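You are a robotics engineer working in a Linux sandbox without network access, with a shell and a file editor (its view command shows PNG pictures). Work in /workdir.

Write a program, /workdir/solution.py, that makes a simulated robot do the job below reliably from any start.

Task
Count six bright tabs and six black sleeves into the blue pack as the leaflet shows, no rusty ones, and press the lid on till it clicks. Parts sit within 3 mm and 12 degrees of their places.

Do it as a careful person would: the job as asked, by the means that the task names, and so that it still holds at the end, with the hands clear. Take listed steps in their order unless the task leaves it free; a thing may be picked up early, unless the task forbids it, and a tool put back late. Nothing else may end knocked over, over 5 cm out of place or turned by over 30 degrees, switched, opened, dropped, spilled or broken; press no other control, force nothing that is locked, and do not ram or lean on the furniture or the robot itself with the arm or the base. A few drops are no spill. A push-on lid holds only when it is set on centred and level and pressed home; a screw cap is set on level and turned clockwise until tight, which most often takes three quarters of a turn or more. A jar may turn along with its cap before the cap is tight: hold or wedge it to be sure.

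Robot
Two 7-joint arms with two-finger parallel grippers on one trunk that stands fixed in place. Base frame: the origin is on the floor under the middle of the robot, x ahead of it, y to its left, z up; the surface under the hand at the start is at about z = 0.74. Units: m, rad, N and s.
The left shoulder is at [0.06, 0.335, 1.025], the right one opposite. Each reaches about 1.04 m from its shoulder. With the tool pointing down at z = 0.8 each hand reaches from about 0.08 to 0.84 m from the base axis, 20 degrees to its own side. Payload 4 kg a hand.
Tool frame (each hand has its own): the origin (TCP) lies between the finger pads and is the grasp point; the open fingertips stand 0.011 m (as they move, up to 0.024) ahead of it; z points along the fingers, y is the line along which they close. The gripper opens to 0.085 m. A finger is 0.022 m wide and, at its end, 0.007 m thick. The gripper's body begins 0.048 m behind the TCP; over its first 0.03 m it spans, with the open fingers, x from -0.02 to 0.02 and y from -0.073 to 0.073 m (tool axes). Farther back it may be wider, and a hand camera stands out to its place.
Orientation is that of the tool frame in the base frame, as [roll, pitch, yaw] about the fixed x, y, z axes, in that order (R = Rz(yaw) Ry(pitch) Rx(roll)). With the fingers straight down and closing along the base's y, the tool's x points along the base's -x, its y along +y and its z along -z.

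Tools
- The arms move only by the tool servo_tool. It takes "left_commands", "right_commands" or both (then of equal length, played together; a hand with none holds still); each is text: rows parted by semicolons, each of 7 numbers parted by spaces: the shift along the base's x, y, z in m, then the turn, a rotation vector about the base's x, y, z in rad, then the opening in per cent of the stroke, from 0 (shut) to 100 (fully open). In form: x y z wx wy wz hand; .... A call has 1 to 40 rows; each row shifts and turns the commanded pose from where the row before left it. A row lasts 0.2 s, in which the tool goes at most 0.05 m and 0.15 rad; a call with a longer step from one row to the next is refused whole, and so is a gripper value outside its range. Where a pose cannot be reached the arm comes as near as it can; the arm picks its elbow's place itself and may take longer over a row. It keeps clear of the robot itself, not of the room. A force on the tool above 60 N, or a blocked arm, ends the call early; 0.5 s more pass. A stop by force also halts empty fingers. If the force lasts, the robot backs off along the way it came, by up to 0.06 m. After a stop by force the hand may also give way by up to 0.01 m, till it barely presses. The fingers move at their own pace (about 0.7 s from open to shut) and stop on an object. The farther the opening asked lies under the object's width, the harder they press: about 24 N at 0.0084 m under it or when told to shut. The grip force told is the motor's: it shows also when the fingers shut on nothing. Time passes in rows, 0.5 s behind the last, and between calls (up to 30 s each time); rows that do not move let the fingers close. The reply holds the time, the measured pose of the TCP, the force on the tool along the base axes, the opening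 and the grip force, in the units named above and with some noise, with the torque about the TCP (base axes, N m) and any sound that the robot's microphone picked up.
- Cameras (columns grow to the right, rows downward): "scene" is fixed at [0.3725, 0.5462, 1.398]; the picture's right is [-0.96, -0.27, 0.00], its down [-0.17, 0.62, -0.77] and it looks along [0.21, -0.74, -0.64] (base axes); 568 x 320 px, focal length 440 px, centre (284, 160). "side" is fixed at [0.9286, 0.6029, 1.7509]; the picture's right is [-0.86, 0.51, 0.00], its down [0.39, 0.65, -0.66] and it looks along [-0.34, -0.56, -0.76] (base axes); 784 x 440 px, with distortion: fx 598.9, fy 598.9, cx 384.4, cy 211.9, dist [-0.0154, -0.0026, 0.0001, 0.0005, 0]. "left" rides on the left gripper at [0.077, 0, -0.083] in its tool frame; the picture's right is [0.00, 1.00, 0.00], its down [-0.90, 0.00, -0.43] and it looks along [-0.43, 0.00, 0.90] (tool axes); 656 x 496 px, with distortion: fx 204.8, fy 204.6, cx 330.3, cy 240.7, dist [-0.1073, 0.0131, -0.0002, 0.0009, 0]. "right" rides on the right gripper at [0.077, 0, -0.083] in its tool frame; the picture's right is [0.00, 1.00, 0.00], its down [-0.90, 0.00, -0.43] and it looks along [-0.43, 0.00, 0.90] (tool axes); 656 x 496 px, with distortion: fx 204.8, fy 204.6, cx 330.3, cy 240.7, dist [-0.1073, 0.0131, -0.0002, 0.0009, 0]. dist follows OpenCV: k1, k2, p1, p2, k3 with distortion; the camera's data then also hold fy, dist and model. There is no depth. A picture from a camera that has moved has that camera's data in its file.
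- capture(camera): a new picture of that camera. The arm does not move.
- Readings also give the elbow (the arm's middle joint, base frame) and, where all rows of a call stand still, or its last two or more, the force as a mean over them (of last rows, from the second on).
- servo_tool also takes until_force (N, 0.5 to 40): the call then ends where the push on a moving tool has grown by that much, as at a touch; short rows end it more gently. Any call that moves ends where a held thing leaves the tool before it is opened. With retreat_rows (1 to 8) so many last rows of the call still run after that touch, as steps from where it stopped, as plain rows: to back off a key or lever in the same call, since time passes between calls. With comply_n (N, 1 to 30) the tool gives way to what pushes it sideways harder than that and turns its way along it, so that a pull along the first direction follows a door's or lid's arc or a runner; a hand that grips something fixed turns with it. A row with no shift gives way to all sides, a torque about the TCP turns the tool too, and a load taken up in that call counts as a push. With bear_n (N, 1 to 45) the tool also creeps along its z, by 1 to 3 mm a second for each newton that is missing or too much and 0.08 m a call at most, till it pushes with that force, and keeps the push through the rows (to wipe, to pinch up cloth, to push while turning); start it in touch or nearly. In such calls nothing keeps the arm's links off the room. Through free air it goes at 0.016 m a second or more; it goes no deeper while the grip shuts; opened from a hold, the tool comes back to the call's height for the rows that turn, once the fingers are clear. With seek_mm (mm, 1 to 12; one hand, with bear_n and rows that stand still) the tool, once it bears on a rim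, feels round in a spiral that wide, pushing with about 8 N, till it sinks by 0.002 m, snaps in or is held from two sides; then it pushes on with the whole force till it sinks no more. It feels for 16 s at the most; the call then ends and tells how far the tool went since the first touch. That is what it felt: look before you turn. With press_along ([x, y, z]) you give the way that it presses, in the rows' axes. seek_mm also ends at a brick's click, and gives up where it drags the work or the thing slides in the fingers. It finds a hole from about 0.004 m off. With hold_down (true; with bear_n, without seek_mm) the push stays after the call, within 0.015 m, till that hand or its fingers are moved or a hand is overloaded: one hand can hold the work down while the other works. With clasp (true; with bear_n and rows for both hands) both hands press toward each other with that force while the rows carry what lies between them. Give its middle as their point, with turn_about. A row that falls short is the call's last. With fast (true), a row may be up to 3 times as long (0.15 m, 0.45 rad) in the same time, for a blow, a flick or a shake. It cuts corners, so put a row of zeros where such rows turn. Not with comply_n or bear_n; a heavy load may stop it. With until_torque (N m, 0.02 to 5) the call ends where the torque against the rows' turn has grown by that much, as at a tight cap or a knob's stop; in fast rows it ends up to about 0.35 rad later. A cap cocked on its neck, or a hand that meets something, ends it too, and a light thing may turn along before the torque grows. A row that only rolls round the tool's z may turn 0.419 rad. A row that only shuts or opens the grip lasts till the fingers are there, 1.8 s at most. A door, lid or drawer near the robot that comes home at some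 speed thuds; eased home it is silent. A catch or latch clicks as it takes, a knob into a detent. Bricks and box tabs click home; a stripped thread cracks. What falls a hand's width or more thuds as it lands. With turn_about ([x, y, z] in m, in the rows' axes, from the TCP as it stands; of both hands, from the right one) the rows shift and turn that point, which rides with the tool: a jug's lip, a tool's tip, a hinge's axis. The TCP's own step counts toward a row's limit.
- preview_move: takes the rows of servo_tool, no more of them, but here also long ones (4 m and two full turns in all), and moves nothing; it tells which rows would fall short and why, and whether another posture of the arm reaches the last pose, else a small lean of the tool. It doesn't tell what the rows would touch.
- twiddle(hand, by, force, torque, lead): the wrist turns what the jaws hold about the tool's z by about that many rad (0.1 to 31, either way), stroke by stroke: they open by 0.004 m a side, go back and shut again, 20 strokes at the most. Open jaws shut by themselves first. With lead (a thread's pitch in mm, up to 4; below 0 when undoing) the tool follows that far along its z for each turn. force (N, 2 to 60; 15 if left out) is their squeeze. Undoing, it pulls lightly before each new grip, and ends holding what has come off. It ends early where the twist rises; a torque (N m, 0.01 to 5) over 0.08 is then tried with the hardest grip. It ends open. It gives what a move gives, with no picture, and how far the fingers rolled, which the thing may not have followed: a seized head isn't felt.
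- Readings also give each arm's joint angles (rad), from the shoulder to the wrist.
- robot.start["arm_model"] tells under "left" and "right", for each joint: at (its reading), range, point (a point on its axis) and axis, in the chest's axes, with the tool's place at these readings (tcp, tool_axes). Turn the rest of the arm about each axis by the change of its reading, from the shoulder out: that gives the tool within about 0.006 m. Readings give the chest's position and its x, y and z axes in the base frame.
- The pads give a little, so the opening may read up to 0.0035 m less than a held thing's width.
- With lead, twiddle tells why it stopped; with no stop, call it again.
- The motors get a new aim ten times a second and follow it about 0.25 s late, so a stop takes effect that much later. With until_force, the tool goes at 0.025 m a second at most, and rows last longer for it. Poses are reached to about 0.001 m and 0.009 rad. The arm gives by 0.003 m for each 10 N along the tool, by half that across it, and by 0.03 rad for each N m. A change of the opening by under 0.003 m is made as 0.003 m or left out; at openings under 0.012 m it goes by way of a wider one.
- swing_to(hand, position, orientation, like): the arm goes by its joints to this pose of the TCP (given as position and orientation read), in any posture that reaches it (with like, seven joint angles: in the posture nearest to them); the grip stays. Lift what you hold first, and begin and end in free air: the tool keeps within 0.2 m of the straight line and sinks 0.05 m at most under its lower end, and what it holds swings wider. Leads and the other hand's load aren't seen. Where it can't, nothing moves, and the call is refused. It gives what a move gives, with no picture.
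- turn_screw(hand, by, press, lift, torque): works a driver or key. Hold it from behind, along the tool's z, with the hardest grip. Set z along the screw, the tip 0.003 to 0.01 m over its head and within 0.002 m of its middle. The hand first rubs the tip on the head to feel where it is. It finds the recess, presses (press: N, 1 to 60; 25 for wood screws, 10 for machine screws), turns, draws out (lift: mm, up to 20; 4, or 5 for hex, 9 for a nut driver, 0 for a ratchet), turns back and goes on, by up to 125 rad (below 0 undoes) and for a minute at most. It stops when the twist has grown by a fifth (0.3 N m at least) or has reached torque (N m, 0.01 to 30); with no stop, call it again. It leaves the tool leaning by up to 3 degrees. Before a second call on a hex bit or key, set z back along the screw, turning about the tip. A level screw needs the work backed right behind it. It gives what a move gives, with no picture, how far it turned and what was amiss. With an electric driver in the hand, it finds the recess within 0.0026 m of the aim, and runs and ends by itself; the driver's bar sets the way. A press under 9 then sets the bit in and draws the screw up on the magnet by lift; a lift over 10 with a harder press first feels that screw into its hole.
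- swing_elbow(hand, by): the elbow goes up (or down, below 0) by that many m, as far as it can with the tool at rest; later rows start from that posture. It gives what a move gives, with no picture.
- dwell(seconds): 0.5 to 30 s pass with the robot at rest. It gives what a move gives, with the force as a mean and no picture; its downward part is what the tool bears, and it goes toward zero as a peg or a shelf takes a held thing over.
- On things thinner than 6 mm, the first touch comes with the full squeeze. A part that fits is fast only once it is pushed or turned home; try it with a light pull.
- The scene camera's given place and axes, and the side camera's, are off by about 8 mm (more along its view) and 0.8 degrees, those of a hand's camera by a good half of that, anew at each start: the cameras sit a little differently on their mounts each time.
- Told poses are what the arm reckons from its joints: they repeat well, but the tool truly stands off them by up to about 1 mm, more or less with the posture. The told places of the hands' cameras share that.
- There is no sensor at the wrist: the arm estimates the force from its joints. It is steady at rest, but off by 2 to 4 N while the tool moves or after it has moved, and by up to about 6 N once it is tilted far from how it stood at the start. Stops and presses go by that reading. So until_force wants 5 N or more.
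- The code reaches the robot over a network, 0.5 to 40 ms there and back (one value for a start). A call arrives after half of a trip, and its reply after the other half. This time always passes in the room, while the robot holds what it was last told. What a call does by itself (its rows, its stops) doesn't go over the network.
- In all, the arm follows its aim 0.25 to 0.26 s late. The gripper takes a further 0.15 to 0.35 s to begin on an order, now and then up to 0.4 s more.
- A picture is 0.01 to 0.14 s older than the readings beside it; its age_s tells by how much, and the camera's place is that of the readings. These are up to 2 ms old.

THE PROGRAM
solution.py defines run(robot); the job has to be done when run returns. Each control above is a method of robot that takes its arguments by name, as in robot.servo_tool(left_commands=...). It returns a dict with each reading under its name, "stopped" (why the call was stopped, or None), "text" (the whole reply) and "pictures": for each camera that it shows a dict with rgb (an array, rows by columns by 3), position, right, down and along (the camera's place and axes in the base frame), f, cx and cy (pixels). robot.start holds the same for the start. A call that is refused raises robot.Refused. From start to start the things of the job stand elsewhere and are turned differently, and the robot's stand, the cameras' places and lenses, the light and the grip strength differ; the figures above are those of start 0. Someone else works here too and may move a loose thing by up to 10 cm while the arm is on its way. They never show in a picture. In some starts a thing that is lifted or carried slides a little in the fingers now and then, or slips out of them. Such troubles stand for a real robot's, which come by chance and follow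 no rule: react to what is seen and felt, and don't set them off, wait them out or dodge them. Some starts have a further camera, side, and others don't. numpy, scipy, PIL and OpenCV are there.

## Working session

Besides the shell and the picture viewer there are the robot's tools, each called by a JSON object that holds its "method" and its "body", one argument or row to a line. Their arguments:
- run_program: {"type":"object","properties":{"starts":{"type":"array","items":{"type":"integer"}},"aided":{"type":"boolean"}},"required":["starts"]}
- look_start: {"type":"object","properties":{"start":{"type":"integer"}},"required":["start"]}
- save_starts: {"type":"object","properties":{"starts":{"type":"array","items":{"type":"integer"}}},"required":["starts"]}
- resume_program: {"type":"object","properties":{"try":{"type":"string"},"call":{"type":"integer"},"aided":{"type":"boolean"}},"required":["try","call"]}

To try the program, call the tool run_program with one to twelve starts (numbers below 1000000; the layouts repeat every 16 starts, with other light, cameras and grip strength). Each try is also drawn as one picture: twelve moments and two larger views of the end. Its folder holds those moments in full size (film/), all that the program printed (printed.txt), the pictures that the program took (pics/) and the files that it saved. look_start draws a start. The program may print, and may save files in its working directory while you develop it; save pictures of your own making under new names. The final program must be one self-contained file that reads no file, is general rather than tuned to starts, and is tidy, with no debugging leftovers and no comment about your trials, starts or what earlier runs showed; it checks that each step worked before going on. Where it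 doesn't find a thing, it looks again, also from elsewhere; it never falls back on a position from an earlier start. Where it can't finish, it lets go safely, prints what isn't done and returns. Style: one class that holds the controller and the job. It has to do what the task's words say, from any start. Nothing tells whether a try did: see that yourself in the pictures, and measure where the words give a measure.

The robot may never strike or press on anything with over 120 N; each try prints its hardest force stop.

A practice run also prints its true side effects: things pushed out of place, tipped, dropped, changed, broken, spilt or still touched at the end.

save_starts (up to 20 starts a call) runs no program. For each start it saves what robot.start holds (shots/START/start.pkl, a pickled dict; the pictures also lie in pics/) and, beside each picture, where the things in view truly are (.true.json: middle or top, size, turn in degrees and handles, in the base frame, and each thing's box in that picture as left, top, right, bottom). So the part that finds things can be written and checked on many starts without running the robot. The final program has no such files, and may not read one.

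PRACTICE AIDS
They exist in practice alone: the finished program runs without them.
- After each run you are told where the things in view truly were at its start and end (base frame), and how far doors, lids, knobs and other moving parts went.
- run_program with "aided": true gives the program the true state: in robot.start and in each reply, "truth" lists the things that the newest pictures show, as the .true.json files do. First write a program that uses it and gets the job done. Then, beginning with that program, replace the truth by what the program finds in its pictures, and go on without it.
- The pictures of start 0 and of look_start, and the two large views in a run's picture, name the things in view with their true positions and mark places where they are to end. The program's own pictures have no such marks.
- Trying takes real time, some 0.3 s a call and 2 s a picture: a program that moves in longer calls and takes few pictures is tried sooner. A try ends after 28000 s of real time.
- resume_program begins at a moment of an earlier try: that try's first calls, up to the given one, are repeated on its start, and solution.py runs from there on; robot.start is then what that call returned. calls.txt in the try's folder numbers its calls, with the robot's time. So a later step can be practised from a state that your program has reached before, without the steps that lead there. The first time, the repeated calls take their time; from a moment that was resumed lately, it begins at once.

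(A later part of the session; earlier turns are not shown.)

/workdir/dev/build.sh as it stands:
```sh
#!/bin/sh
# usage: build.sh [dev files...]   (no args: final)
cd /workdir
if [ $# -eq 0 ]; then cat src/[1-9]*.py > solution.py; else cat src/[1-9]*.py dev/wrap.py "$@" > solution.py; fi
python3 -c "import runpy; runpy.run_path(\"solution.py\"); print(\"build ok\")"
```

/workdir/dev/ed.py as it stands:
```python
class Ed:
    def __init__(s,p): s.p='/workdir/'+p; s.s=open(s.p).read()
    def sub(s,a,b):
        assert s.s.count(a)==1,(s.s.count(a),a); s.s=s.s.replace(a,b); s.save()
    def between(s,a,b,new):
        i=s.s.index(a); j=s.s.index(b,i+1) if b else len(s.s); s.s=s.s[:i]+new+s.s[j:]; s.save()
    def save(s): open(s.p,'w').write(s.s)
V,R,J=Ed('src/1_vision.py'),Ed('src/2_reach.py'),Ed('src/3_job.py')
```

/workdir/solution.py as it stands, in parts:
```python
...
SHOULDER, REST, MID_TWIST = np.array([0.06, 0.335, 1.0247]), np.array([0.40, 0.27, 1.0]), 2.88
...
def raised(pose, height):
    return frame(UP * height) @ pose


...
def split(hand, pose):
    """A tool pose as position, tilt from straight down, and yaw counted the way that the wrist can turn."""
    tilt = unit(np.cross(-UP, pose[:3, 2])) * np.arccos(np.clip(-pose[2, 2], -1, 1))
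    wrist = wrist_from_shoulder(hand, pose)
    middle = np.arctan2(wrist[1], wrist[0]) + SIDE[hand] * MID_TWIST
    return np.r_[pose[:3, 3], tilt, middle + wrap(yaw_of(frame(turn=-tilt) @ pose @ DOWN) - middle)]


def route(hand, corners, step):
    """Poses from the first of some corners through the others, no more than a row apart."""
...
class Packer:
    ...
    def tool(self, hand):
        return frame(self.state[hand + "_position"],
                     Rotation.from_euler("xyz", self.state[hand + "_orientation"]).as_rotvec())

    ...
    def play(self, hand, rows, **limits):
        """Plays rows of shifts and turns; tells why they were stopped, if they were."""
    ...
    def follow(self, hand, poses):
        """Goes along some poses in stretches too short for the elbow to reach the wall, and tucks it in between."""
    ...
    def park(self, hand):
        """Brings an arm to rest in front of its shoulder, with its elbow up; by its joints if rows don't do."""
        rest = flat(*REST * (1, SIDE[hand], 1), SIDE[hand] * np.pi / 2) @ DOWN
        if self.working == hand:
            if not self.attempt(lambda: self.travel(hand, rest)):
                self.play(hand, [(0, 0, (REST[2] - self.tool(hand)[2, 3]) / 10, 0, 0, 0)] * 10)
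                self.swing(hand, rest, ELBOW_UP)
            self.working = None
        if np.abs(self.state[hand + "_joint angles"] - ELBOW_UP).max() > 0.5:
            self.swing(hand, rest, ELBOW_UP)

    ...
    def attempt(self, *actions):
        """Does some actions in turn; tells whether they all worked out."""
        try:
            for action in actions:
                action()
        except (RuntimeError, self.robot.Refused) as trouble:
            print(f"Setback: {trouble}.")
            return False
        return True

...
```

```bash
cd /workdir && sed -n 420,641p src/1_vision.py; sed -n 276,288p src/3_job.py
```

```text
            break
        sleeve = fit_sleeve(views, board, plan[peak])
        depth[within(plan, plan[peak][:2], (0.007, 0.007))] = 0
        if sleeve.share > 0.6 and all(distance(sleeve.pose, other.pose) > 0.011 for other in sleeves):
            sleeves.append(sleeve)
            depth[np.all(np.abs(apply(inverse(sleeve.pose), points[:, :, 0])) < SLEEVE_HALF + 0.004, axis=-1)] = 0
    return sorted(sleeves, key=lambda found: -found.share)


def without_outlines(view, board):
    """The view less the outlines of the board, the racks and the pack, which could pass for the lid's."""
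    rims = [((0, 0), BOARD_Z, BOARD_HALF), ((0, 0), TABLE_Z, BOARD_HALF), ((0, 0), TABLE_Z, (WALL_U + 0.005, 0.42))]
    for centre, half, top in [((0, PACK_V), np.add(DECK_HALF, margin), 0.755) for margin in (0, 0.004, 0.012)] + [
            (rack, RACK_HALF, RACK_Z) for rack in RACKS]:
        rims += [(centre, BOARD_Z, half), (centre, top, half)]
    free = view.free.copy()
    for centre, z, half in rims:
        for pixel in project(view, apply(board, rectangle(centre, z, half, (300, 300))[:, 0])):
            cv2.circle(free, (round(pixel[0]), round(pixel[1])), 4, 0, -1)
    return SimpleNamespace(**{**vars(view), "free": free})


def match_lid(views, pose):
    """Shifts a pose till both the lid's sides and its ends are best seen; gives a score and the new pose."""
    shifts = grid((-0.036, 0.037), (-0.036, 0.037), 0.0015).reshape(-1, 3)
    total, count = np.zeros((len(shifts), 2)), np.full((len(shifts), 2), 3.0 * len(views))
    for view in views:
        edges = silhouette(view, apply(pose, LID_OUTLINE), 70) @ apply(pose, LID_OUTLINE)
        if len(edges):
            normal, pixels = edge_pixels(view, edges)[2], project(view, edges[:, 0] + shifts[:, None])
            contrast = sample(view.redness, pixels - 3 * normal) - sample(view.redness, pixels + 4 * normal)
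            on_side = np.abs(unit(edges[:, 1] - edges[:, 0]) @ pose[:3, 0]) > 0.7
            visible, groups = in_sight(view, pixels), np.float32([on_side, ~on_side]).T
            total += (np.clip(contrast / 0.025, -1, 1) * visible) @ groups
            count += visible @ groups
    scores = np.min(total / count, axis=1)
    return scores.max(), frame(shifts[np.argmax(scores)]) @ pose


def fit_lid(views, pose, board):
    """Fits the outline of the resting lid, inside which the picture is greener, starting from a pose."""
    local = inverse(board) @ pose
    under_rim = floor_height(apply(local, rectangle((0, 0), 0, LID_HALF[:2], (12, 4))[:, 0]))
    level = under_rim.max() == floor_height(local[:3, 3]) <= BOARD_Z
    start = flat(*pose[:2, 3], (under_rim.max() if level else under_rim.mean()) + LID_HALF[2], yaw_of(pose))
    spread = [0.003, 0.003, *((0.0003, 0.001, 0.001) if level else (0.003, 0.08, 0.03)), 0.04]
    p, share = fit(views, lambda p: apply(start @ frame(p[:3], p[3:]), LID_OUTLINE), np.zeros(6), spread,
                   (4, 3, 2, 2), outline=140, channel="redness", sharp=0.016)
    return SimpleNamespace(pose=start @ frame(p[:3], p[3:]), half=LID_HALF, share=share, level=level)


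def guess_lid(views, board):
    """Up to three rough poses for the clear lid, from the green tint that it gives to what lies under it."""
    step = 0.004
    plan = grid((-0.54, WALL_U), (-0.38, 0.28), step)
    plan[..., 2] = floor_height(plan)
    points = apply(board, plan)
    wood = (plan[..., 2] == BOARD_Z) & ~within(plan, (0, PACK_V), DECK_HALF, 0.013)
    table = (plan[..., 2] == TABLE_Z) & ((plan[..., 1] < LEAFLET_V + 0.01) | (np.abs(plan[..., 0]) > 0.3))
    total, count = np.zeros(plan.shape[:2], np.float32), np.zeros(plan.shape[:2], np.float32)
    for view in views:
        pixels = project(view, points)
        redness, visible = sample(cv2.blur(view.redness, (3, 3)), pixels), in_sight(view, pixels)
        weight = unit(view.pose[:3, 3] - points)[..., 2] ** 4
        for ground, full_tint in ((wood, 0.08), (table, 0.035)):
            ground = cv2.erode(ground.astype(np.uint8), np.ones((3, 3), np.uint8)).astype(bool) & visible
            if ground.sum() > 200:
                total += ground * weight * np.clip((np.median(redness[ground]) - redness) / full_tint, -0.5, 1.5)
                count += ground * weight
    tint = total / (count + 0.05)
    patch = grid((-0.1, 0.101), (-0.1, 0.101), step)
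    yaws, scores, guesses = np.arange(24) * np.pi / 24, [], []
    for yaw in yaws:
        local = apply(flat(0, 0, 0, -yaw), patch)
        inside = within(local, (0, 0), LID_HALF[:2], 0.002)
        rim = within(local, (0, 0), LID_HALF[:2], 0.02) & ~inside
        scores.append(cv2.filter2D(tint, -1, np.float32(inside / inside.sum() - 0.8 * rim / rim.sum())))
    score = np.max(scores, axis=0)
    while len(guesses) < 3 and score.max() > 0.25:
        peak = np.unravel_index(np.argmax(score), score.shape)
        guesses.append(board @ flat(*(plan[peak] + UP * LID_HALF[2]), yaws[np.argmax(scores, axis=0)[peak]]))
        score[within(plan, plan[peak][:2], (0.07, 0.07))] = 0
    return guesses


def find_lid(views, guess, board):
    """The lid, if close views show its outline near a guess."""
    views = [without_outlines(view, board) for view in views]
    score, pose = max([match_lid(views, guess @ flat(0, 0, 0, yaw)) for yaw in np.arange(-15, 16) * 0.04],
                      key=lambda match: match[0])
    return fit_lid(views, pose, board) if score > 0.42 else None


def contrasts(views, pose, heights):
    """How a strip at some heights over a pose differs from its left and right, in the slanting views.

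    Gives for each such view, the best first, its grey, blueness and redness, each less that of both sides.
    """
    strip = grid((-0.003, 0.0031), heights, 0.001).reshape(-1, 3)[:, (0, 2, 1)]
    points = apply(pose, strip + np.outer((0, -0.011, 0.011), (1, 0, 0))[:, None])
    rays = [(apply(inverse(pose), view.pose[:3, 3]), view) for view in views]
    results = []
    for ray, view in sorted(rays, key=lambda pair: np.linalg.norm(pair[0]) + abs(pair[0][0])):
        pixels = project(view, points)
        if 0.45 < -ray[1] / ray[2] < 1.3 and in_sight(view, pixels).all():
            values = np.array([sample(image, pixels) for image in (np.log(view.grey + 8), view.blueness, view.redness)])
            results.append(values[:, :1] - values[:, 1:])
    return results


def find_tabs(views, board):
    """The tabs that stand in the racks, each marked as rusty or not."""
    tabs = []
    for place in RACK_PLACES:
        pose = board @ flat(*place, RACK_SEAT_Z + TAB_HALF[2])
        seen = contrasts(views, pose, (0.008, 0.0131))
        if seen and np.abs(seen[0][0]).mean(axis=1).min() > 0.1:
            tabs.append(SimpleNamespace(pose=pose, half=TAB_HALF, rusty=seen[0][2].mean() > 0.04))
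    return tabs


def shows_tab(views, seat):
    """Whether a tab stands in a slot of the pack; None if no view tells."""
    seen = contrasts(views, seat, (-0.001, 0.0031))
    return bool(np.abs(seen[0]).mean(axis=2).min(axis=1) @ (1, 2, 0) > 0.3) if seen else None


def shows_sleeve(views, seat):
    """Whether a sleeve stands in a pocket of the pack; None if no view tells."""
    seen = contrasts(views, seat, (0.0055, 0.0106))
    return bool(seen[0][0].mean(axis=1).max() < -0.55) if seen else None


def without_things(view, things, margin=0.0015):
    """The view less the parts that some things cover."""
    free = view.free.copy()
    for thing in things:
        pixels = project(view, apply(thing.pose, CORNERS * (thing.half + margin)))
        if pixels.max() > 0:
            cv2.fillConvexPoly(free, cv2.convexHull(pixels[pixels[:, 0] > -500].round().astype(np.int32)), 0)
    return SimpleNamespace(**{**vars(view), "free": free})


def change(picture, reference):
    """Where a picture differs (1) from another; soft shadows and shifts by a pixel or two don't count."""
    now, then = np.log(picture + np.float32(25)), np.log(reference + np.float32(25))
    then += cv2.medianBlur(np.uint8(np.clip(128.5 + 200 * (now - then), 0, 255)), 51) / 200 - 0.64
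    excess = now - np.clip(now, cv2.erode(then, None, iterations=2), cv2.dilate(then, None, iterations=2))
    light = excess.mean(axis=-1)
    hue = np.linalg.norm(excess - light[..., None], axis=-1)
    return np.float32(np.clip(np.hypot(2 * hue, np.where(light > 0, 1.7, 0.8) * light) / 0.2 - 0.25, 0, 1))


def novelty(view, old, board, gone):
    """What is new since an older view from the same place; where things have gone, it must also stand out."""
    points = apply(board, grid((-0.3, 0.3), (-0.15, 0.15), 0.02, FENCE_Z).reshape(-1, 3))
    points = points[in_sight(view, project(view, points)) & in_sight(old, project(old, points))]
    warp = np.linalg.lstsq(np.c_[project(old, points), np.ones(len(points))], project(view, points), rcond=None)[0]
    new = change(view.colour, cv2.warpAffine(old.colour, warp.T, view.free.shape[::-1]))
    standing_out = change(view.colour, cv2.medianBlur(view.colour, 41))
    return np.minimum(new, np.maximum(standing_out, without_things(view, gone, 0.008).free))


def find_fallen_tabs(views, first, board, things, seats):
    """Rough poses of tabs, at rest on something or in one of some seats, that would explain what is new."""
    gone = [old for old in first.things if all(distance(old.pose, thing.pose) > 0.004 for thing in things)]
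    news = [(without_things(view, things), novelty(view, old, board, gone)) for view in views for old in first.views
            if np.abs(view.told - old.told).max() < 0.025]

    def evidence(points, normals):
        """For each view, how much patches at some points speak for a tab (above 0) or against one."""
        for view, new in news:
            ray, pixels = view.pose[:3, 3] - points, project(view, points)
            size = (0.15 / np.linalg.norm(ray, axis=-1)) ** 2 * (0.15 + np.abs(np.sum(unit(ray) * normals, axis=-1)))
            yield size * in_sight(view, pixels) * (sample(new, pixels) - 0.35)

    def rate(trials, resting=True):
        turns = Rotation.from_euler("ZXY", trials[:, 3:]).as_matrix()
        points = trials[:, None, :3] + TAB_FACE @ turns.transpose(0, 2, 1)
        aloft, normals = points[..., 2] - floor_height(points), turns[:, None, :, 1] @ board[:3, :3].T
        each = np.mean(list(evidence(apply(board, points), normals)) * (aloft > -0.001), axis=-1)
        unsupported = np.maximum(np.abs(aloft.min(axis=1) - 0.0005) - 0.001, 0)
        return np.maximum(each, 0.3 * each).sum(axis=0) - 100 * resting * unsupported

    plan = grid((-0.33, 0.33), (-0.2, 0.14), 0.002)
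    plan[..., 2] = floor_height(plan) + 0.003
    score = cv2.GaussianBlur(sum(np.maximum(each, 0) for each in evidence(apply(board, plan), UP)), (0, 0), 2.5)
    random, tabs = np.random.default_rng(0), []
    for seat in seats:
        trials = np.c_[apply(inverse(board) @ seat, 0.0005 * CORNERS), np.zeros_like(CORNERS)]
        tabs.append(SimpleNamespace(pose=seat, half=TAB_HALF, share=2 * rate(trials, resting=False).max()))
    for _ in range(4):
        place, fits = plan[np.unravel_index(np.argmax(score), score.shape)], []
        score[within(plan, place[:2], (0.02, 0.02))] = 0
        for height, lie, spin in ((-0.0025, np.pi / 2, 0), (0.002, 0, np.pi / 2), (0.005, 0, 0)):
            spread = np.array([0.004, 0.004, 0.002, 0.5, 0.2, 0.3])
            trials = random.normal(np.r_[place + UP * height, 0, lie, spin], spread * (1, 1, 1, 6, 1, 1), (1200, 6))
            for scale in 0.8 ** np.arange(3, 14):
                best = trials[np.argsort(-rate(trials))[:20]]
                trials = np.r_[best, np.repeat(best, 12, axis=0) + random.normal(size=(240, 6)) * spread * scale]
            fits.append((rate(best)[0], best[0]))
        share, p = max(fits, key=lambda found: found[0])
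        pose = board @ frame(p[:3], Rotation.from_euler("ZXY", p[3:]).as_rotvec())
        tabs.append(SimpleNamespace(pose=pose, half=TAB_HALF, share=share))
    return tabs


def fine_detail(image, softness):
    """The fine detail of a plan view, with all contrasts well over softness made alike."""
    detail = np.atleast_3d(cv2.GaussianBlur(image, (0, 0), 0.7) - cv2.GaussianBlur(image, (0, 0), 2.4))
    return detail / (np.linalg.norm(detail, axis=-1, keepdims=True) + softness)


def tab_stencils(yaw, step):
    """Filters for the foot, the middle and the window's end of a flat tab, which may each lie on another ground."""
    local = apply(flat(0, 0, 0, -yaw), grid((-0.017, 0.0171), (-0.017, 0.0171), step))
    slit = within(local, (0.0056, 0), (0.0056, 0.0033)) & ~within(local, (0.0046, 0), (0.0046, 0.0014))
    stencil = fine_detail(np.float32(within(local, (0, 0), TAB_HALF[::-2]) & ~slit), 0.1)[..., 0]
    parts = np.digitize(local[..., 0], (-0.002, 0.005))
    return [stencil * (parts == part) / np.abs(stencil).sum() for part in range(3)]



    def look_for_lid(self, views):
        """Looks closely at the places where the lid may be, till it is found; adds to the views."""
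        for guess in guess_lid(views, self.board) + [self.lid_seat()]:
            if not self.lid:
                close = self.look_round(guess, [(0.86, 0.4), (0.84, 1.6)])
                self.lid = find_lid(close, guess, self.board)
                views += registered(close, self.board)

    def find_pack(self, view):
        """Corrects the pack's pose, which has some play in its nest, from a close view."""
        seen = sight(without_things(view, self.packed_things()), self.pack, PACK_EDGES)
        if seen is None:
```

```bash
cd /workdir && python3 - <<'EOF'
exec(open('/workdir/dev/ed.py').read())
J.sub('''                self.play(hand, [(0, 0, (REST[2] - self.tool(hand)[2, 3]) / 10, 0, 0, 0)] * 10)
''', '''                here = self.tool(hand)
                self.follow(hand, route(hand, [here, raised(here, REST[2] - here[2, 3])], 0.02))
''')
J.sub('''        except (RuntimeError, self.robot.Refused) as trouble:
''', '''        except (RuntimeError, ValueError, LookupError, cv2.error, self.robot.Refused) as trouble:
''')
EOF
sh dev/build.sh && awk 'length>120{print FILENAME": "FNR}' solution.py; python3 - <<'EOF'
import ast, re
src = open('/workdir/solution.py').read(); tree = ast.parse(src)
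names = [n.name for n in ast.walk(tree) if isinstance(n, ast.FunctionDef)] + [t.id for n in tree.body if isinstance(n, ast.Assign) for x in n.targets for t in ast.walk(x) if isinstance(t, ast.Name)]
print('unused', [n for n in names if len(re.findall(r'\b' + n + r'\b', src)) < 2])
for f in ast.walk(tree):
    if isinstance(f, ast.FunctionDef):
        loads = {n.id for n in ast.walk(f) if isinstance(n, ast.Name) and isinstance(n.ctx, ast.Load)}
        stores = {n.id for n in ast.walk(f) if isinstance(n, ast.Name) and isinstance(n.ctx, ast.Store)} | {a.arg for a in f.args.args}
        if stores - loads - {'_', 'self'}: print(f.name, stores - loads - {'_', 'self'})
print(len(src.split('\n')), re.findall(r'open\(|pickle|imwrite|truth|start \d', src))
EOF
cp solution.py dev/final_v1.py
```

```text
build ok
unused ['run', '__init__']
1627 []
```

{"method": "run_program", "body": {
  "starts": [99,100,101,102,103,104,105,106,107,108]
}}

```text
start 99: the program ran to its end; ended at 713 s after 486 calls; force stops 0; side effects: none; picture: runs/042_start99/film.png
truly, at the start (base frame, m): bright steel tab middle [0.587, 0.246, 0.764], turned -88.0 degrees; black plastic sleeve middle [0.717, 0.15, 0.759], turned 0.0 degrees; black plastic sleeve middle [0.541, 0.19, 0.759], turned 26.0 degrees; bright steel tab middle [0.638, 0.193, 0.764], turned -88.0 degrees; black plastic sleeve middle [0.693, 0.137, 0.759], turned -17.0 degrees; black plastic sleeve middle [0.666, 0.183, 0.759], turned -100.0 degrees; bright steel tab middle [0.598, -0.16, 0.764], turned -88.0 degrees; bright steel tab middle [0.599, -0.196, 0.764], turned -88.0 degrees; black plastic sleeve middle [0.693, -0.245, 0.759], turned 47.0 degrees; black plastic sleeve middle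 [0.541, -0.211, 0.759], turned -29.0 degrees; bright steel tab middle [0.649, -0.213, 0.764], turned -88.0 degrees; clear pack lid middle [0.739, -0.085, 0.765], turned 84.0 degrees; rusty reject tab middle [0.589, 0.174, 0.764], turned -88.0 degrees; rusty reject tab middle [0.647, -0.141, 0.764], turned -88.0 degrees; blue pack middle [0.598, 0.007, 0.755], turned -88.0 degrees; counting work board middle [0.628, 0.008, 0.75], turned -88.0 degrees
truly, at the end (base frame, m): bright steel tab middle [0.613, 0.02, 0.765], turned -89.0 degrees; black plastic sleeve middle [0.587, -0.052, 0.762], turned -89.0 degrees; black plastic sleeve middle [0.585, 0.043, 0.762], turned -87.0 degrees; bright steel tab middle [0.611, 0.067, 0.765], turned -88.0 degrees; black plastic sleeve middle [0.584, 0.067, 0.762], turned -89.0 degrees; black plastic sleeve middle [0.586, 0.019, 0.762], turned -89.0 degrees; bright steel tab middle [0.614, -0.027, 0.765], turned -89.0 degrees; bright steel tab middle [0.613, -0.004, 0.765], turned -89.0 degrees; black plastic sleeve middle [0.587, -0.005, 0.762], turned 91.0 degrees; black plastic sleeve middle [0.587, -0.028, 0.762], turned 92.0 degrees; bright steel tab middle [0.614, -0.051, 0.765], turned -89.0 degrees; clear pack lid middle [0.599, 0.008, 0.768], turned 91.0 degrees; rusty reject tab middle [0.589, 0.174, 0.764], turned -88.0 degrees; rusty reject tab middle [0.647, -0.141, 0.764], turned -88.0 degrees; blue pack middle [0.599, 0.008, 0.755], turned -89.0 degrees; counting work board middle [0.628, 0.008, 0.75], turned -88.0 degrees
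Setback: a part slipped from the fingers.
Setback: a part slipped from the fingers.
Done: six tabs and six sleeves are packed, and the lid clicked.

start 100: the program ran to its end; ended at 755 s after 459 calls; force stops 0; side effects: none; picture: runs/042_start100/film.png
truly, at the start (base frame, m): bright steel tab middle [0.686, 0.121, 0.764], turned -97.0 degrees; black plastic sleeve middle [0.781, 0.182, 0.75], turned -172.0 degrees; bright steel tab middle [0.673, 0.013, 0.764], turned -97.0 degrees; black plastic sleeve middle [0.835, 0.04, 0.744], turned 83.0 degrees; bright steel tab middle [0.729, 0.061, 0.764], turned -97.0 degrees; black plastic sleeve middle [0.606, -0.131, 0.759], turned -149.0 degrees; black plastic sleeve middle [0.617, -0.217, 0.759], turned -86.0 degrees; bright steel tab middle [0.639, -0.283, 0.764], turned -97.0 degrees; bright steel tab middle [0.635, -0.318, 0.764], turned -97.0 degrees; black plastic sleeve middle [0.623, -0.06, 0.759], turned -27.0 degrees; black plastic sleeve middle [0.708, -0.021, 0.759], turned -9.0 degrees; bright steel tab middle [0.683, -0.342, 0.764], turned -97.0 degrees; clear pack lid middle [0.767, -0.228, 0.765], turned -108.0 degrees; rusty reject tab middle [0.691, -0.27, 0.764], turned -97.0 degrees; blue pack middle [0.663, -0.117, 0.755], turned -97.0 degrees; counting work board middle [0.693, -0.121, 0.75], turned -97.0 degrees
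truly, at the end (base frame, m): bright steel tab middle [0.682, -0.083, 0.765], turned 83.0 degrees; black plastic sleeve middle [0.659, -0.056, 0.762], turned 83.0 degrees; bright steel tab middle [0.68, -0.106, 0.765], turned -97.0 degrees; black plastic sleeve middle [0.645, -0.173, 0.762], turned -97.0 degrees; bright steel tab middle [0.685, -0.059, 0.765], turned -97.0 degrees; black plastic sleeve middle [0.647, -0.15, 0.762], turned -98.0 degrees; black plastic sleeve middle [0.65, -0.127, 0.762], turned -98.0 degrees; bright steel tab middle [0.677, -0.129, 0.765], turned -97.0 degrees; bright steel tab middle [0.674, -0.153, 0.765], turned -97.0 degrees; black plastic sleeve middle [0.653, -0.104, 0.762], turned 84.0 degrees; black plastic sleeve middle [0.656, -0.08, 0.762], turned 83.0 degrees; bright steel tab middle [0.671, -0.176, 0.765], turned -97.0 degrees; clear pack lid middle [0.664, -0.116, 0.768], turned -97.0 degrees; rusty reject tab middle [0.691, -0.27, 0.764], turned -97.0 degrees; blue pack middle [0.664, -0.116, 0.755], turned -97.0 degrees; counting work board middle [0.693, -0.121, 0.75], turned -97.0 degrees
Setback: a part slipped from the fingers.
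Setback: the fingers met something on their way down.
Done: six tabs and six sleeves are packed, and the lid clicked.

start 101: the program ran to its end; ended at 608 s after 398 calls; force stops 0; side effects: none; picture: runs/042_start101/film.png
truly, at the start (base frame, m): bright steel tab middle [0.666, 0.233, 0.764], turned -87.0 degrees; black plastic sleeve middle [0.572, 0.193, 0.75], turned 83.0 degrees; bright steel tab middle [0.671, 0.125, 0.764], turned -87.0 degrees; black plastic sleeve middle [0.599, 0.083, 0.759], turned 120.0 degrees; bright steel tab middle [0.719, 0.181, 0.764], turned -87.0 degrees; black plastic sleeve middle [0.829, 0.132, 0.75], turned -53.0 degrees; black plastic sleeve middle [0.635, -0.179, 0.759], turned 126.0 degrees; bright steel tab middle [0.684, -0.172, 0.764], turned -87.0 degrees; bright steel tab middle [0.686, -0.208, 0.764], turned -87.0 degrees; black plastic sleeve middle [0.774, -0.234, 0.759], turned 84.0 degrees; black plastic sleeve middle [0.585, -0.038, 0.75], turned 4.0 degrees; bright steel tab middle [0.737, -0.224, 0.764], turned -87.0 degrees; clear pack lid middle [0.774, -0.001, 0.765], turned -87.0 degrees; rusty reject tab middle [0.669, 0.161, 0.764], turned -87.0 degrees; rusty reject tab middle [0.733, -0.152, 0.764], turned -87.0 degrees; blue pack middle [0.682, -0.005, 0.755], turned -87.0 degrees
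truly, at the end (base frame, m): bright steel tab middle [0.696, 0.008, 0.765], turned -88.0 degrees; black plastic sleeve middle [0.669, 0.007, 0.762], turned 92.0 degrees; bright steel tab middle [0.695, 0.032, 0.765], turned -88.0 degrees; black plastic sleeve middle [0.668, 0.031, 0.762], turned 92.0 degrees; bright steel tab middle [0.694, 0.055, 0.765], turned -88.0 degrees; black plastic sleeve middle [0.667, 0.054, 0.762], turned -90.0 degrees; black plastic sleeve middle [0.671, -0.04, 0.762], turned 94.0 degrees; bright steel tab middle [0.698, -0.039, 0.765], turned -88.0 degrees; bright steel tab middle [0.696, -0.015, 0.765], turned -88.0 degrees; black plastic sleeve middle [0.671, -0.064, 0.762], turned 92.0 degrees; black plastic sleeve middle [0.669, -0.017, 0.762], turned 93.0 degrees; bright steel tab middle [0.698, -0.062, 0.765], turned -88.0 degrees; clear pack lid middle [0.682, -0.004, 0.768], turned -88.0 degrees; rusty reject tab middle [0.669, 0.161, 0.764], turned -87.0 degrees; rusty reject tab middle [0.733, -0.152, 0.764], turned -87.0 degrees
Setback: a part slipped from the fingers.
Done: six tabs and six sleeves are packed, and the lid clicked.

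start 102: the program ran to its end; ended at 635 s after 408 calls; force stops 0; side effects: none; picture: runs/042_start102/film.png
truly, at the start (base frame, m): bright steel tab middle [0.621, 0.12, 0.764], turned -93.0 degrees; black plastic sleeve middle [0.781, -0.176, 0.75], turned 78.0 degrees; black plastic sleeve middle [0.559, 0.021, 0.759], turned 125.0 degrees; bright steel tab middle [0.668, 0.063, 0.764], turned -93.0 degrees; black plastic sleeve middle [0.733, 0.104, 0.759], turned -19.0 degrees; black plastic sleeve middle [0.577, 0.044, 0.759], turned -38.0 degrees; bright steel tab middle [0.597, -0.285, 0.764], turned -93.0 degrees; bright steel tab middle [0.595, -0.321, 0.764], turned -93.0 degrees; black plastic sleeve middle [0.622, -0.024, 0.759], turned 89.0 degrees; black plastic sleeve middle [0.547, -0.049, 0.759], turned -173.0 degrees; bright steel tab middle [0.644, -0.342, 0.764], turned -93.0 degrees; clear pack lid middle [0.745, -0.058, 0.765], turned -87.0 degrees; rusty reject tab middle [0.648, -0.27, 0.764], turned -93.0 degrees; blue pack middle [0.612, -0.119, 0.755], turned -93.0 degrees; counting work board middle [0.642, -0.12, 0.75], turned -93.0 degrees; rusty reject tab middle [0.617, 0.048, 0.764], turned -93.0 degrees
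truly, at the end (base frame, m): bright steel tab middle [0.628, -0.085, 0.765], turned -94.0 degrees; black plastic sleeve middle [0.595, -0.178, 0.762], turned 86.0 degrees; bright steel tab middle [0.627, -0.109, 0.765], turned -93.0 degrees; black plastic sleeve middle [0.602, -0.06, 0.762], turned 87.0 degrees; bright steel tab middle [0.629, -0.062, 0.765], turned -93.0 degrees; black plastic sleeve middle [0.6, -0.107, 0.762], turned -93.0 degrees; black plastic sleeve middle [0.601, -0.083, 0.762], turned -94.0 degrees; bright steel tab middle [0.626, -0.133, 0.765], turned -93.0 degrees; bright steel tab middle [0.623, -0.156, 0.765], turned -93.0 degrees; black plastic sleeve middle [0.597, -0.154, 0.762], turned 87.0 degrees; black plastic sleeve middle [0.598, -0.13, 0.762], turned -92.0 degrees; bright steel tab middle [0.623, -0.179, 0.765], turned -93.0 degrees; clear pack lid middle [0.612, -0.119, 0.768], turned -93.0 degrees; rusty reject tab middle [0.648, -0.27, 0.764], turned -93.0 degrees; blue pack middle [0.612, -0.119, 0.755], turned -93.0 degrees; counting work board middle [0.642, -0.12, 0.75], turned -93.0 degrees
Setback: a part slipped from the fingers.
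Setback: a part slipped from the fingers.
Done: six tabs and six sleeves are packed, and the lid clicked.

start 103: the program ran to its end; ended at 584 s after 373 calls; force stops 0; side effects: none; picture: runs/042_start103/film.png
truly, at the start (base frame, m): bright steel tab middle [0.625, 0.154, 0.764], turned -87.0 degrees; black plastic sleeve middle [0.716, -0.181, 0.759], turned 138.0 degrees; bright steel tab middle [0.63, 0.046, 0.764], turned -87.0 degrees; black plastic sleeve middle [0.581, 0.122, 0.759], turned -34.0 degrees; bright steel tab middle [0.677, 0.103, 0.764], turned -87.0 degrees; black plastic sleeve middle [0.619, 0.21, 0.75], turned 179.0 degrees; black plastic sleeve middle [0.796, -0.226, 0.75], turned -82.0 degrees; bright steel tab middle [0.644, -0.251, 0.764], turned -87.0 degrees; bright steel tab middle [0.646, -0.287, 0.764], turned -87.0 degrees; black plastic sleeve middle [0.545, -0.014, 0.744], turned 93.0 degrees; black plastic sleeve middle [0.583, -0.322, 0.759], turned 17.0 degrees; bright steel tab middle [0.696, -0.303, 0.764], turned -87.0 degrees; clear pack lid middle [0.756, -0.059, 0.765], turned -106.0 degrees; rusty reject tab middle [0.693, -0.231, 0.764], turned -87.0 degrees; rusty reject tab middle [0.628, 0.082, 0.764], turned -87.0 degrees; blue pack middle [0.641, -0.084, 0.755], turned -87.0 degrees
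truly, at the end (base frame, m): bright steel tab middle [0.651, -0.048, 0.765], turned -87.0 degrees; black plastic sleeve middle [0.629, -0.12, 0.762], turned -87.0 degrees; bright steel tab middle [0.653, -0.072, 0.765], turned -87.0 degrees; black plastic sleeve middle [0.626, -0.073, 0.762], turned -87.0 degrees; bright steel tab middle [0.651, -0.025, 0.765], turned -87.0 degrees; black plastic sleeve middle [0.626, -0.05, 0.762], turned 93.0 degrees; black plastic sleeve middle [0.625, -0.026, 0.762], turned -87.0 degrees; bright steel tab middle [0.654, -0.096, 0.765], turned -87.0 degrees; bright steel tab middle [0.655, -0.119, 0.765], turned -87.0 degrees; black plastic sleeve middle [0.63, -0.144, 0.762], turned 92.0 degrees; black plastic sleeve middle [0.628, -0.097, 0.762], turned 93.0 degrees; bright steel tab middle [0.657, -0.143, 0.765], turned -87.0 degrees; clear pack lid middle [0.64, -0.085, 0.768], turned -88.0 degrees; rusty reject tab middle [0.628, 0.082, 0.764], turned -87.0 degrees; rusty reject tab middle [0.693, -0.231, 0.764], turned -87.0 degrees; blue pack middle [0.64, -0.085, 0.755], turned -87.0 degrees
Setback: a part slipped from the fingers.
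Done: six tabs and six sleeves are packed, and the lid clicked.

start 104: the program ran to its end; ended at 842 s after 572 calls; force stops 0; side effects: none; picture: runs/042_start104/film.png
truly, at the start (base frame, m): black plastic sleeve middle [0.761, 0.214, 0.759], turned -133.0 degrees; black plastic sleeve middle [0.584, 0.213, 0.75], turned 67.0 degrees; black plastic sleeve middle [0.63, -0.209, 0.759], turned -84.0 degrees; black plastic sleeve middle [0.559, -0.284, 0.75], turned 54.0 degrees; bright steel tab middle [0.652, -0.216, 0.764], turned -94.0 degrees; bright steel tab middle [0.649, -0.252, 0.764], turned -94.0 degrees; black plastic sleeve middle [0.832, -0.049, 0.75], turned -48.0 degrees; black plastic sleeve middle [0.644, -0.328, 0.75], turned 35.0 degrees; bright steel tab middle [0.698, -0.273, 0.764], turned -94.0 degrees; clear pack lid middle [0.761, -0.056, 0.765], turned -94.0 degrees; rusty reject tab middle [0.676, 0.117, 0.764], turned -94.0 degrees; rusty reject tab middle [0.703, -0.201, 0.764], turned -94.0 degrees; blue pack middle [0.669, -0.05, 0.755], turned -94.0 degrees; counting work board middle [0.699, -0.052, 0.75], turned -94.0 degrees
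truly, at the end (base frame, m): bright steel tab middle [0.683, -0.038, 0.765], turned -94.0 degrees; black plastic sleeve middle [0.658, -0.013, 0.762], turned -94.0 degrees; bright steel tab middle [0.686, -0.015, 0.765], turned -94.0 degrees; black plastic sleeve middle [0.657, -0.036, 0.762], turned 85.0 degrees; bright steel tab middle [0.687, 0.008, 0.765], turned -94.0 degrees; black plastic sleeve middle [0.655, -0.06, 0.762], turned -94.0 degrees; black plastic sleeve middle [0.653, -0.083, 0.762], turned 83.0 degrees; bright steel tab middle [0.678, -0.109, 0.765], turned -94.0 degrees; bright steel tab middle [0.683, -0.063, 0.765], turned -94.0 degrees; black plastic sleeve middle [0.66, 0.01, 0.762], turned -94.0 degrees; black plastic sleeve middle [0.651, -0.107, 0.762], turned 85.0 degrees; bright steel tab middle [0.68, -0.086, 0.765], turned -94.0 degrees; clear pack lid middle [0.669, -0.049, 0.768], turned -94.0 degrees; rusty reject tab middle [0.703, -0.201, 0.764], turned -94.0 degrees; rusty reject tab middle [0.676, 0.117, 0.764], turned -94.0 degrees; blue pack middle [0.669, -0.049, 0.755], turned -94.0 degrees
Setback: a part slipped from the fingers.
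Setback: the fingers found nothing.
Setback: the left arm fell short.
Setback: the left arm fell short.
Done: six tabs and six sleeves are packed, and the lid clicked.

start 105: the program ran to its end; ended at 621 s after 391 calls; force stops 0; side effects: none; picture: runs/042_start105/film.png
truly, at the start (base frame, m): black plastic sleeve middle [0.641, -0.23, 0.759], turned 29.0 degrees; black plastic sleeve middle [0.52, -0.177, 0.75], turned -2.0 degrees; black plastic sleeve middle [0.748, 0.049, 0.759], turned -13.0 degrees; black plastic sleeve middle [0.742, -0.261, 0.759], turned 34.0 degrees; bright steel tab middle [0.646, -0.298, 0.764], turned -94.0 degrees; bright steel tab middle [0.644, -0.334, 0.764], turned -94.0 degrees; black plastic sleeve middle [0.603, -0.085, 0.759], turned -84.0 degrees; black plastic sleeve middle [0.572, -0.122, 0.744], turned 76.0 degrees; bright steel tab middle [0.692, -0.355, 0.764], turned -94.0 degrees; clear pack lid middle [0.756, -0.107, 0.765], turned -82.0 degrees; rusty reject tab middle [0.697, -0.283, 0.764], turned -94.0 degrees; blue pack middle [0.663, -0.131, 0.755], turned -94.0 degrees
truly, at the end (base frame, m): bright steel tab middle [0.681, -0.073, 0.765], turned -93.0 degrees; black plastic sleeve middle [0.649, -0.142, 0.762], turned 87.0 degrees; bright steel tab middle [0.679, -0.12, 0.765], turned -93.0 degrees; black plastic sleeve middle [0.647, -0.165, 0.762], turned 87.0 degrees; bright steel tab middle [0.68, -0.096, 0.765], turned -93.0 degrees; black plastic sleeve middle [0.652, -0.095, 0.762], turned 87.0 degrees; black plastic sleeve middle [0.646, -0.189, 0.762], turned 86.0 degrees; bright steel tab middle [0.676, -0.143, 0.765], turned -93.0 degrees; bright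 steel tab middle [0.675, -0.167, 0.765], turned -93.0 degrees; black plastic sleeve middle [0.651, -0.119, 0.762], turned -93.0 degrees; black plastic sleeve middle [0.653, -0.071, 0.762], turned 86.0 degrees; bright steel tab middle [0.674, -0.191, 0.765], turned -93.0 degrees; clear pack lid middle [0.663, -0.131, 0.768], turned -93.0 degrees; rusty reject tab middle [0.697, -0.283, 0.764], turned -94.0 degrees; blue pack middle [0.663, -0.131, 0.755], turned -93.0 degrees; counting work board middle [0.693, -0.133, 0.75], turned -94.0 degrees
Setback: a part slipped from the fingers.
Done: six tabs and six sleeves are packed, and the lid clicked.

start 106: the program ran to its end; ended at 543 s after 335 calls; force stops 0; side effects: none; picture: runs/042_start106/film.png
truly, at the start (base frame, m): black plastic sleeve middle [0.761, 0.104, 0.759], turned 126.0 degrees; black plastic sleeve middle [0.575, -0.004, 0.75], turned 178.0 degrees; bright steel tab middle [0.727, 0.078, 0.764], turned -94.0 degrees; black plastic sleeve middle [0.775, 0.022, 0.759], turned 129.0 degrees; black plastic sleeve middle [0.587, -0.336, 0.759], turned -50.0 degrees; bright steel tab middle [0.654, -0.27, 0.764], turned -94.0 degrees; bright steel tab middle [0.651, -0.306, 0.764], turned -94.0 degrees; black plastic sleeve middle [0.654, -0.205, 0.759], turned 48.0 degrees; black plastic sleeve middle [0.682, -0.426, 0.75], turned -119.0 degrees; bright steel tab middle [0.7, -0.327, 0.764], turned -94.0 degrees; clear pack lid middle [0.786, -0.21, 0.765], turned 86.0 degrees; rusty reject tab middle [0.705, -0.255, 0.764], turned -94.0 degrees; blue pack middle [0.67, -0.104, 0.755], turned -94.0 degrees; counting work board middle [0.7, -0.106, 0.75],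 turned -94.0 degrees
truly, at the end (base frame, m): bright steel tab middle [0.685, -0.07, 0.765], turned -94.0 degrees; black plastic sleeve middle [0.658, -0.068, 0.762], turned 90.0 degrees; bright steel tab middle [0.685, -0.094, 0.765], turned -93.0 degrees; black plastic sleeve middle [0.657, -0.092, 0.762], turned -93.0 degrees; bright steel tab middle [0.686, -0.046, 0.765], turned -94.0 degrees; black plastic sleeve middle [0.66, -0.045, 0.762], turned -95.0 degrees; black plastic sleeve middle [0.653, -0.162, 0.762], turned 86.0 degrees; bright steel tab middle [0.68, -0.14, 0.765], turned -94.0 degrees; bright steel tab middle [0.681, -0.117, 0.765], turned -94.0 degrees; black plastic sleeve middle [0.656, -0.115, 0.762], turned 85.0 degrees; black plastic sleeve middle [0.654, -0.139, 0.762], turned -105.0 degrees; bright steel tab middle [0.678, -0.164, 0.765], turned -94.0 degrees; clear pack lid middle [0.669, -0.104, 0.768], turned 86.0 degrees; rusty reject tab middle [0.705, -0.255, 0.764], turned -94.0 degrees; blue pack middle [0.669, -0.104, 0.755], turned -94.0 degrees; rusty reject tab middle [0.676, 0.063, 0.764], turned -94.0 degrees
Done: six tabs and six sleeves are packed, and the lid clicked.

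start 107: the program ran to its end; ended at 893 s after 599 calls; force stops 0; side effects: none; picture: runs/042_start107/film.png
truly, at the start (base frame, m): bright steel tab middle [0.654, 0.254, 0.764], turned -85.0 degrees; black plastic sleeve middle [0.593, 0.232, 0.759], turned 65.0 degrees; bright steel tab middle [0.663, 0.146, 0.764], turned -85.0 degrees; black plastic sleeve middle [0.576, 0.156, 0.745], turned 98.0 degrees; bright steel tab middle [0.709, 0.204, 0.764], turned -85.0 degrees; black plastic sleeve middle [0.611, 0.325, 0.75], turned -107.0 degrees; black plastic sleeve middle [0.595, -0.112, 0.75], turned 66.0 degrees; bright steel tab middle [0.692, -0.187, 0.764], turned -85.0 degrees; black plastic sleeve middle [0.658, -0.094, 0.759], turned 73.0 degrees; black plastic sleeve middle [0.851, -0.152, 0.75], turned 115.0 degrees; clear pack lid middle [0.701, -0.316, 0.756], turned -153.0 degrees; rusty reject tab middle [0.737, -0.128, 0.764], turned -85.0 degrees; blue pack middle [0.68, 0.016, 0.755], turned -85.0 degrees; rusty reject tab middle [0.66, 0.182, 0.764], turned -85.0 degrees; counting work board middle [0.71, 0.019, 0.75], turned -85.0 degrees
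truly, at the end (base frame, m): bright steel tab middle [0.693, 0.029, 0.765], turned -85.0 degrees; black plastic sleeve middle [0.666, 0.026, 0.762], turned 90.0 degrees; bright steel tab middle [0.691, 0.052, 0.765], turned -85.0 degrees; black plastic sleeve middle [0.661, 0.073, 0.762], turned -85.0 degrees; bright steel tab middle [0.688, 0.075, 0.765], turned -85.0 degrees; black plastic sleeve middle [0.663, 0.05, 0.762], turned -83.0 degrees; black plastic sleeve middle [0.668, 0.003, 0.762], turned 95.0 degrees; bright steel tab middle [0.696, -0.018, 0.765], turned -85.0 degrees; bright steel tab middle [0.694, 0.005, 0.765], turned -85.0 degrees; black plastic sleeve middle [0.67, -0.021, 0.762], turned 95.0 degrees; black plastic sleeve middle [0.672, -0.044, 0.762], turned 94.0 degrees; bright steel tab middle [0.698, -0.041, 0.765], turned -85.0 degrees; clear pack lid middle [0.68, 0.016, 0.768], turned 95.0 degrees; rusty reject tab middle [0.66, 0.182, 0.764], turned -85.0 degrees; rusty reject tab middle [0.737, -0.128, 0.764], turned -85.0 degrees
Setback: a part slipped from the fingers.
Setback: a part slipped from the fingers.
Setback: a part doesn't go into its place.
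Done: six tabs and six sleeves are packed, and the lid clicked.

start 108: the program ran to its end; ended at 1257 s after 764 calls; force stops 0; side effects: none; picture: runs/042_start108/film.png
truly, at the start (base frame, m): bright steel tab middle [0.676, 0.25, 0.764], turned -89.0 degrees; black plastic sleeve middle [0.627, 0.21, 0.759], turned 17.0 degrees; bright steel tab middle [0.678, 0.142, 0.764], turned -89.0 degrees; black plastic sleeve middle [0.625, 0.185, 0.759], turned -101.0 degrees; bright steel tab middle [0.727, 0.197, 0.764], turned -89.0 degrees; black plastic sleeve middle [0.836, 0.085, 0.744], turned 90.0 degrees; black plastic sleeve middle [0.769, -0.269, 0.744], turned 10.0 degrees; bright steel tab middle [0.685, -0.156, 0.764], turned -89.0 degrees; bright steel tab middle [0.686, -0.192, 0.764], turned -89.0 degrees; black plastic sleeve middle [0.596, -0.178, 0.75], turned -2.0 degrees; black plastic sleeve middle [0.692, -0.286, 0.75], turned -116.0 degrees; bright steel tab middle [0.736, -0.209, 0.764], turned -89.0 degrees; clear pack lid middle [0.781, 0.208, 0.765], turned 88.0 degrees; rusty reject tab middle [0.677, 0.178, 0.764], turned -89.0 degrees; rusty reject tab middle [0.735, -0.137, 0.764], turned -89.0 degrees; blue pack middle [0.686, 0.011, 0.755], turned -89.0 degrees
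truly, at the end (base frame, m): bright steel tab middle [0.699, 0.023, 0.765], turned -89.0 degrees; black plastic sleeve middle [0.672, 0.046, 0.762], turned -89.0 degrees; bright steel tab middle [0.698, 0.07, 0.765], turned -89.0 degrees; black plastic sleeve middle [0.673, 0.022, 0.762], turned -89.0 degrees; bright steel tab middle [0.7, 0.046, 0.765], turned -89.0 degrees; black plastic sleeve middle [0.672, 0.07, 0.762], turned 91.0 degrees; black plastic sleeve middle [0.674, -0.049, 0.762], turned 90.0 degrees; bright steel tab middle [0.701, -0.024, 0.765], turned -88.0 degrees; bright steel tab middle [0.701, 0.0, 0.765], turned -89.0 degrees; black plastic sleeve middle [0.673, -0.002, 0.762], turned 91.0 degrees; black plastic sleeve middle [0.674, -0.025, 0.762], turned -86.0 degrees; bright steel tab middle [0.702, -0.048, 0.765], turned -88.0 degrees; clear pack lid middle [0.686, 0.011, 0.768], turned 91.0 degrees; rusty reject tab middle [0.677, 0.178, 0.764], turned -89.0 degrees; rusty reject tab middle [0.735, -0.137, 0.764], turned -89.0 degrees
Setback: a part slipped from the fingers.
Setback: no bright tab was found within reach.
Done: six tabs and six sleeves are packed, and the lid clicked.
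```

```bash
cd /workdir && ls runs/042_start99 runs/042_start99/film | head -30; ls runs/042_start99/pics | grep png | tail -22 | tr '\n' ' '
```

```text
runs/042_start99:
calls.txt
film
film.png
pics
printed.txt
solution.py

runs/042_start99/film:
00_0s.png
01_25s.png
02_60s.png
03_89s.png
04_128s.png
05_163s.png
06_233s.png
07_296s.png
08_413s.png
09_513s.png
10_670s.png
11_713s.png
423_right.png 425_right.png 428_right.png 430_right.png 432_right.png 434_right.png 436_right.png 438_right.png 440_right.png 445_right.png 450_right.png 452_right.png 455_right.png 457_right.png 463_left.png 483_right.png 487_right.png 494_right.png 502_right.png 510_right.png 512_right.png 514_right.png 
```

View /workdir/runs/042_start99/film.png

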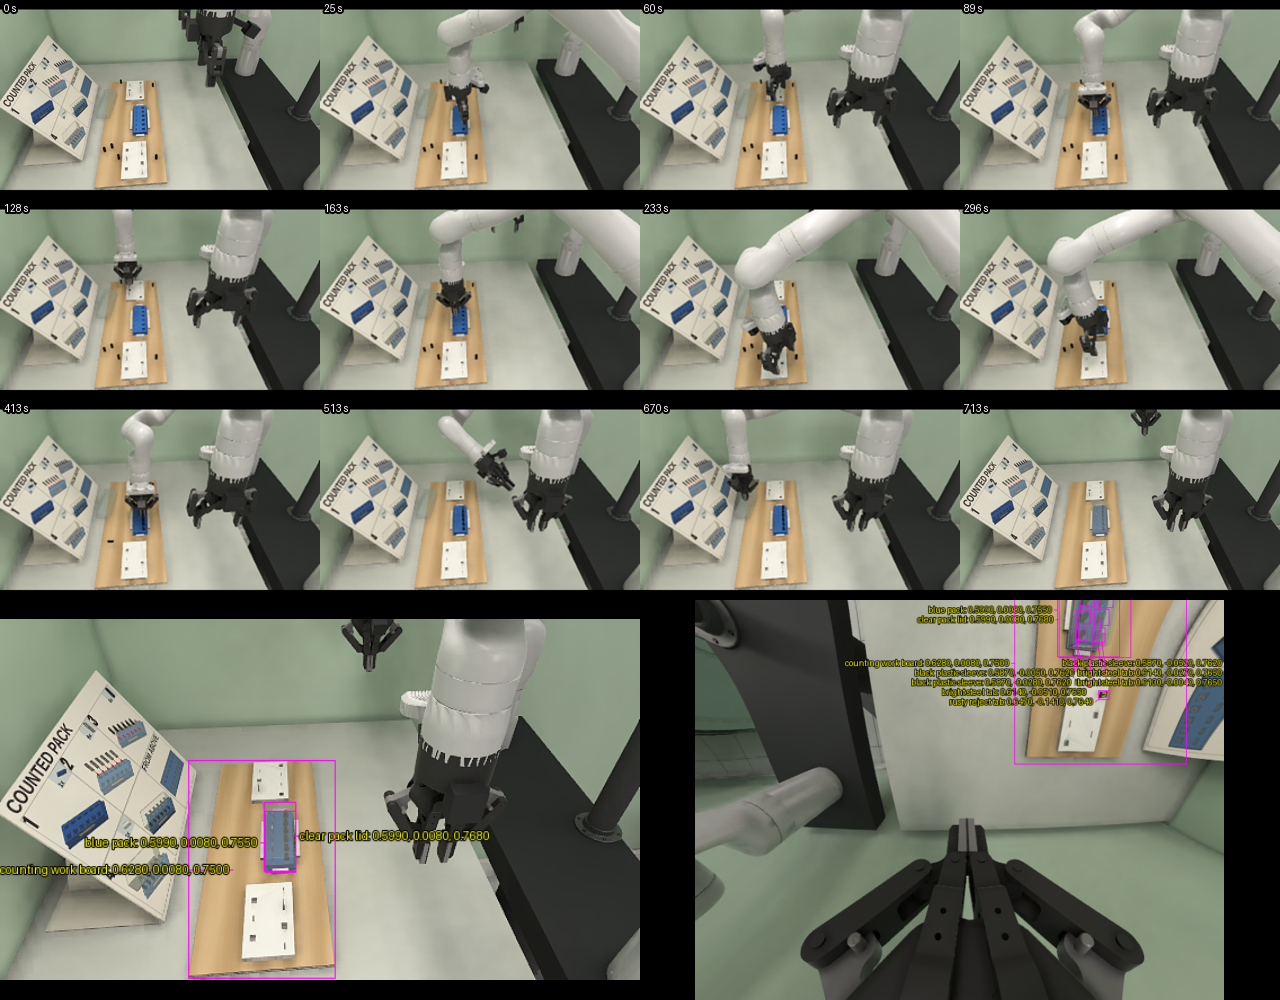

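```bash
cd /workdir && python3 -c "
import cv2, numpy as np
a=[cv2.imread('runs/042_start99/pics/%s.png'%n)[40:300,150:520] for n in ('502_right','510_right')]
cv2.imwrite('dev/a.png', cv2.resize(np.hstack(a),None,fx=1.7,fy=1.7,interpolation=cv2.INTER_CUBIC))"; sh dev/build.sh dev/main.py
```

```text
build ok
```

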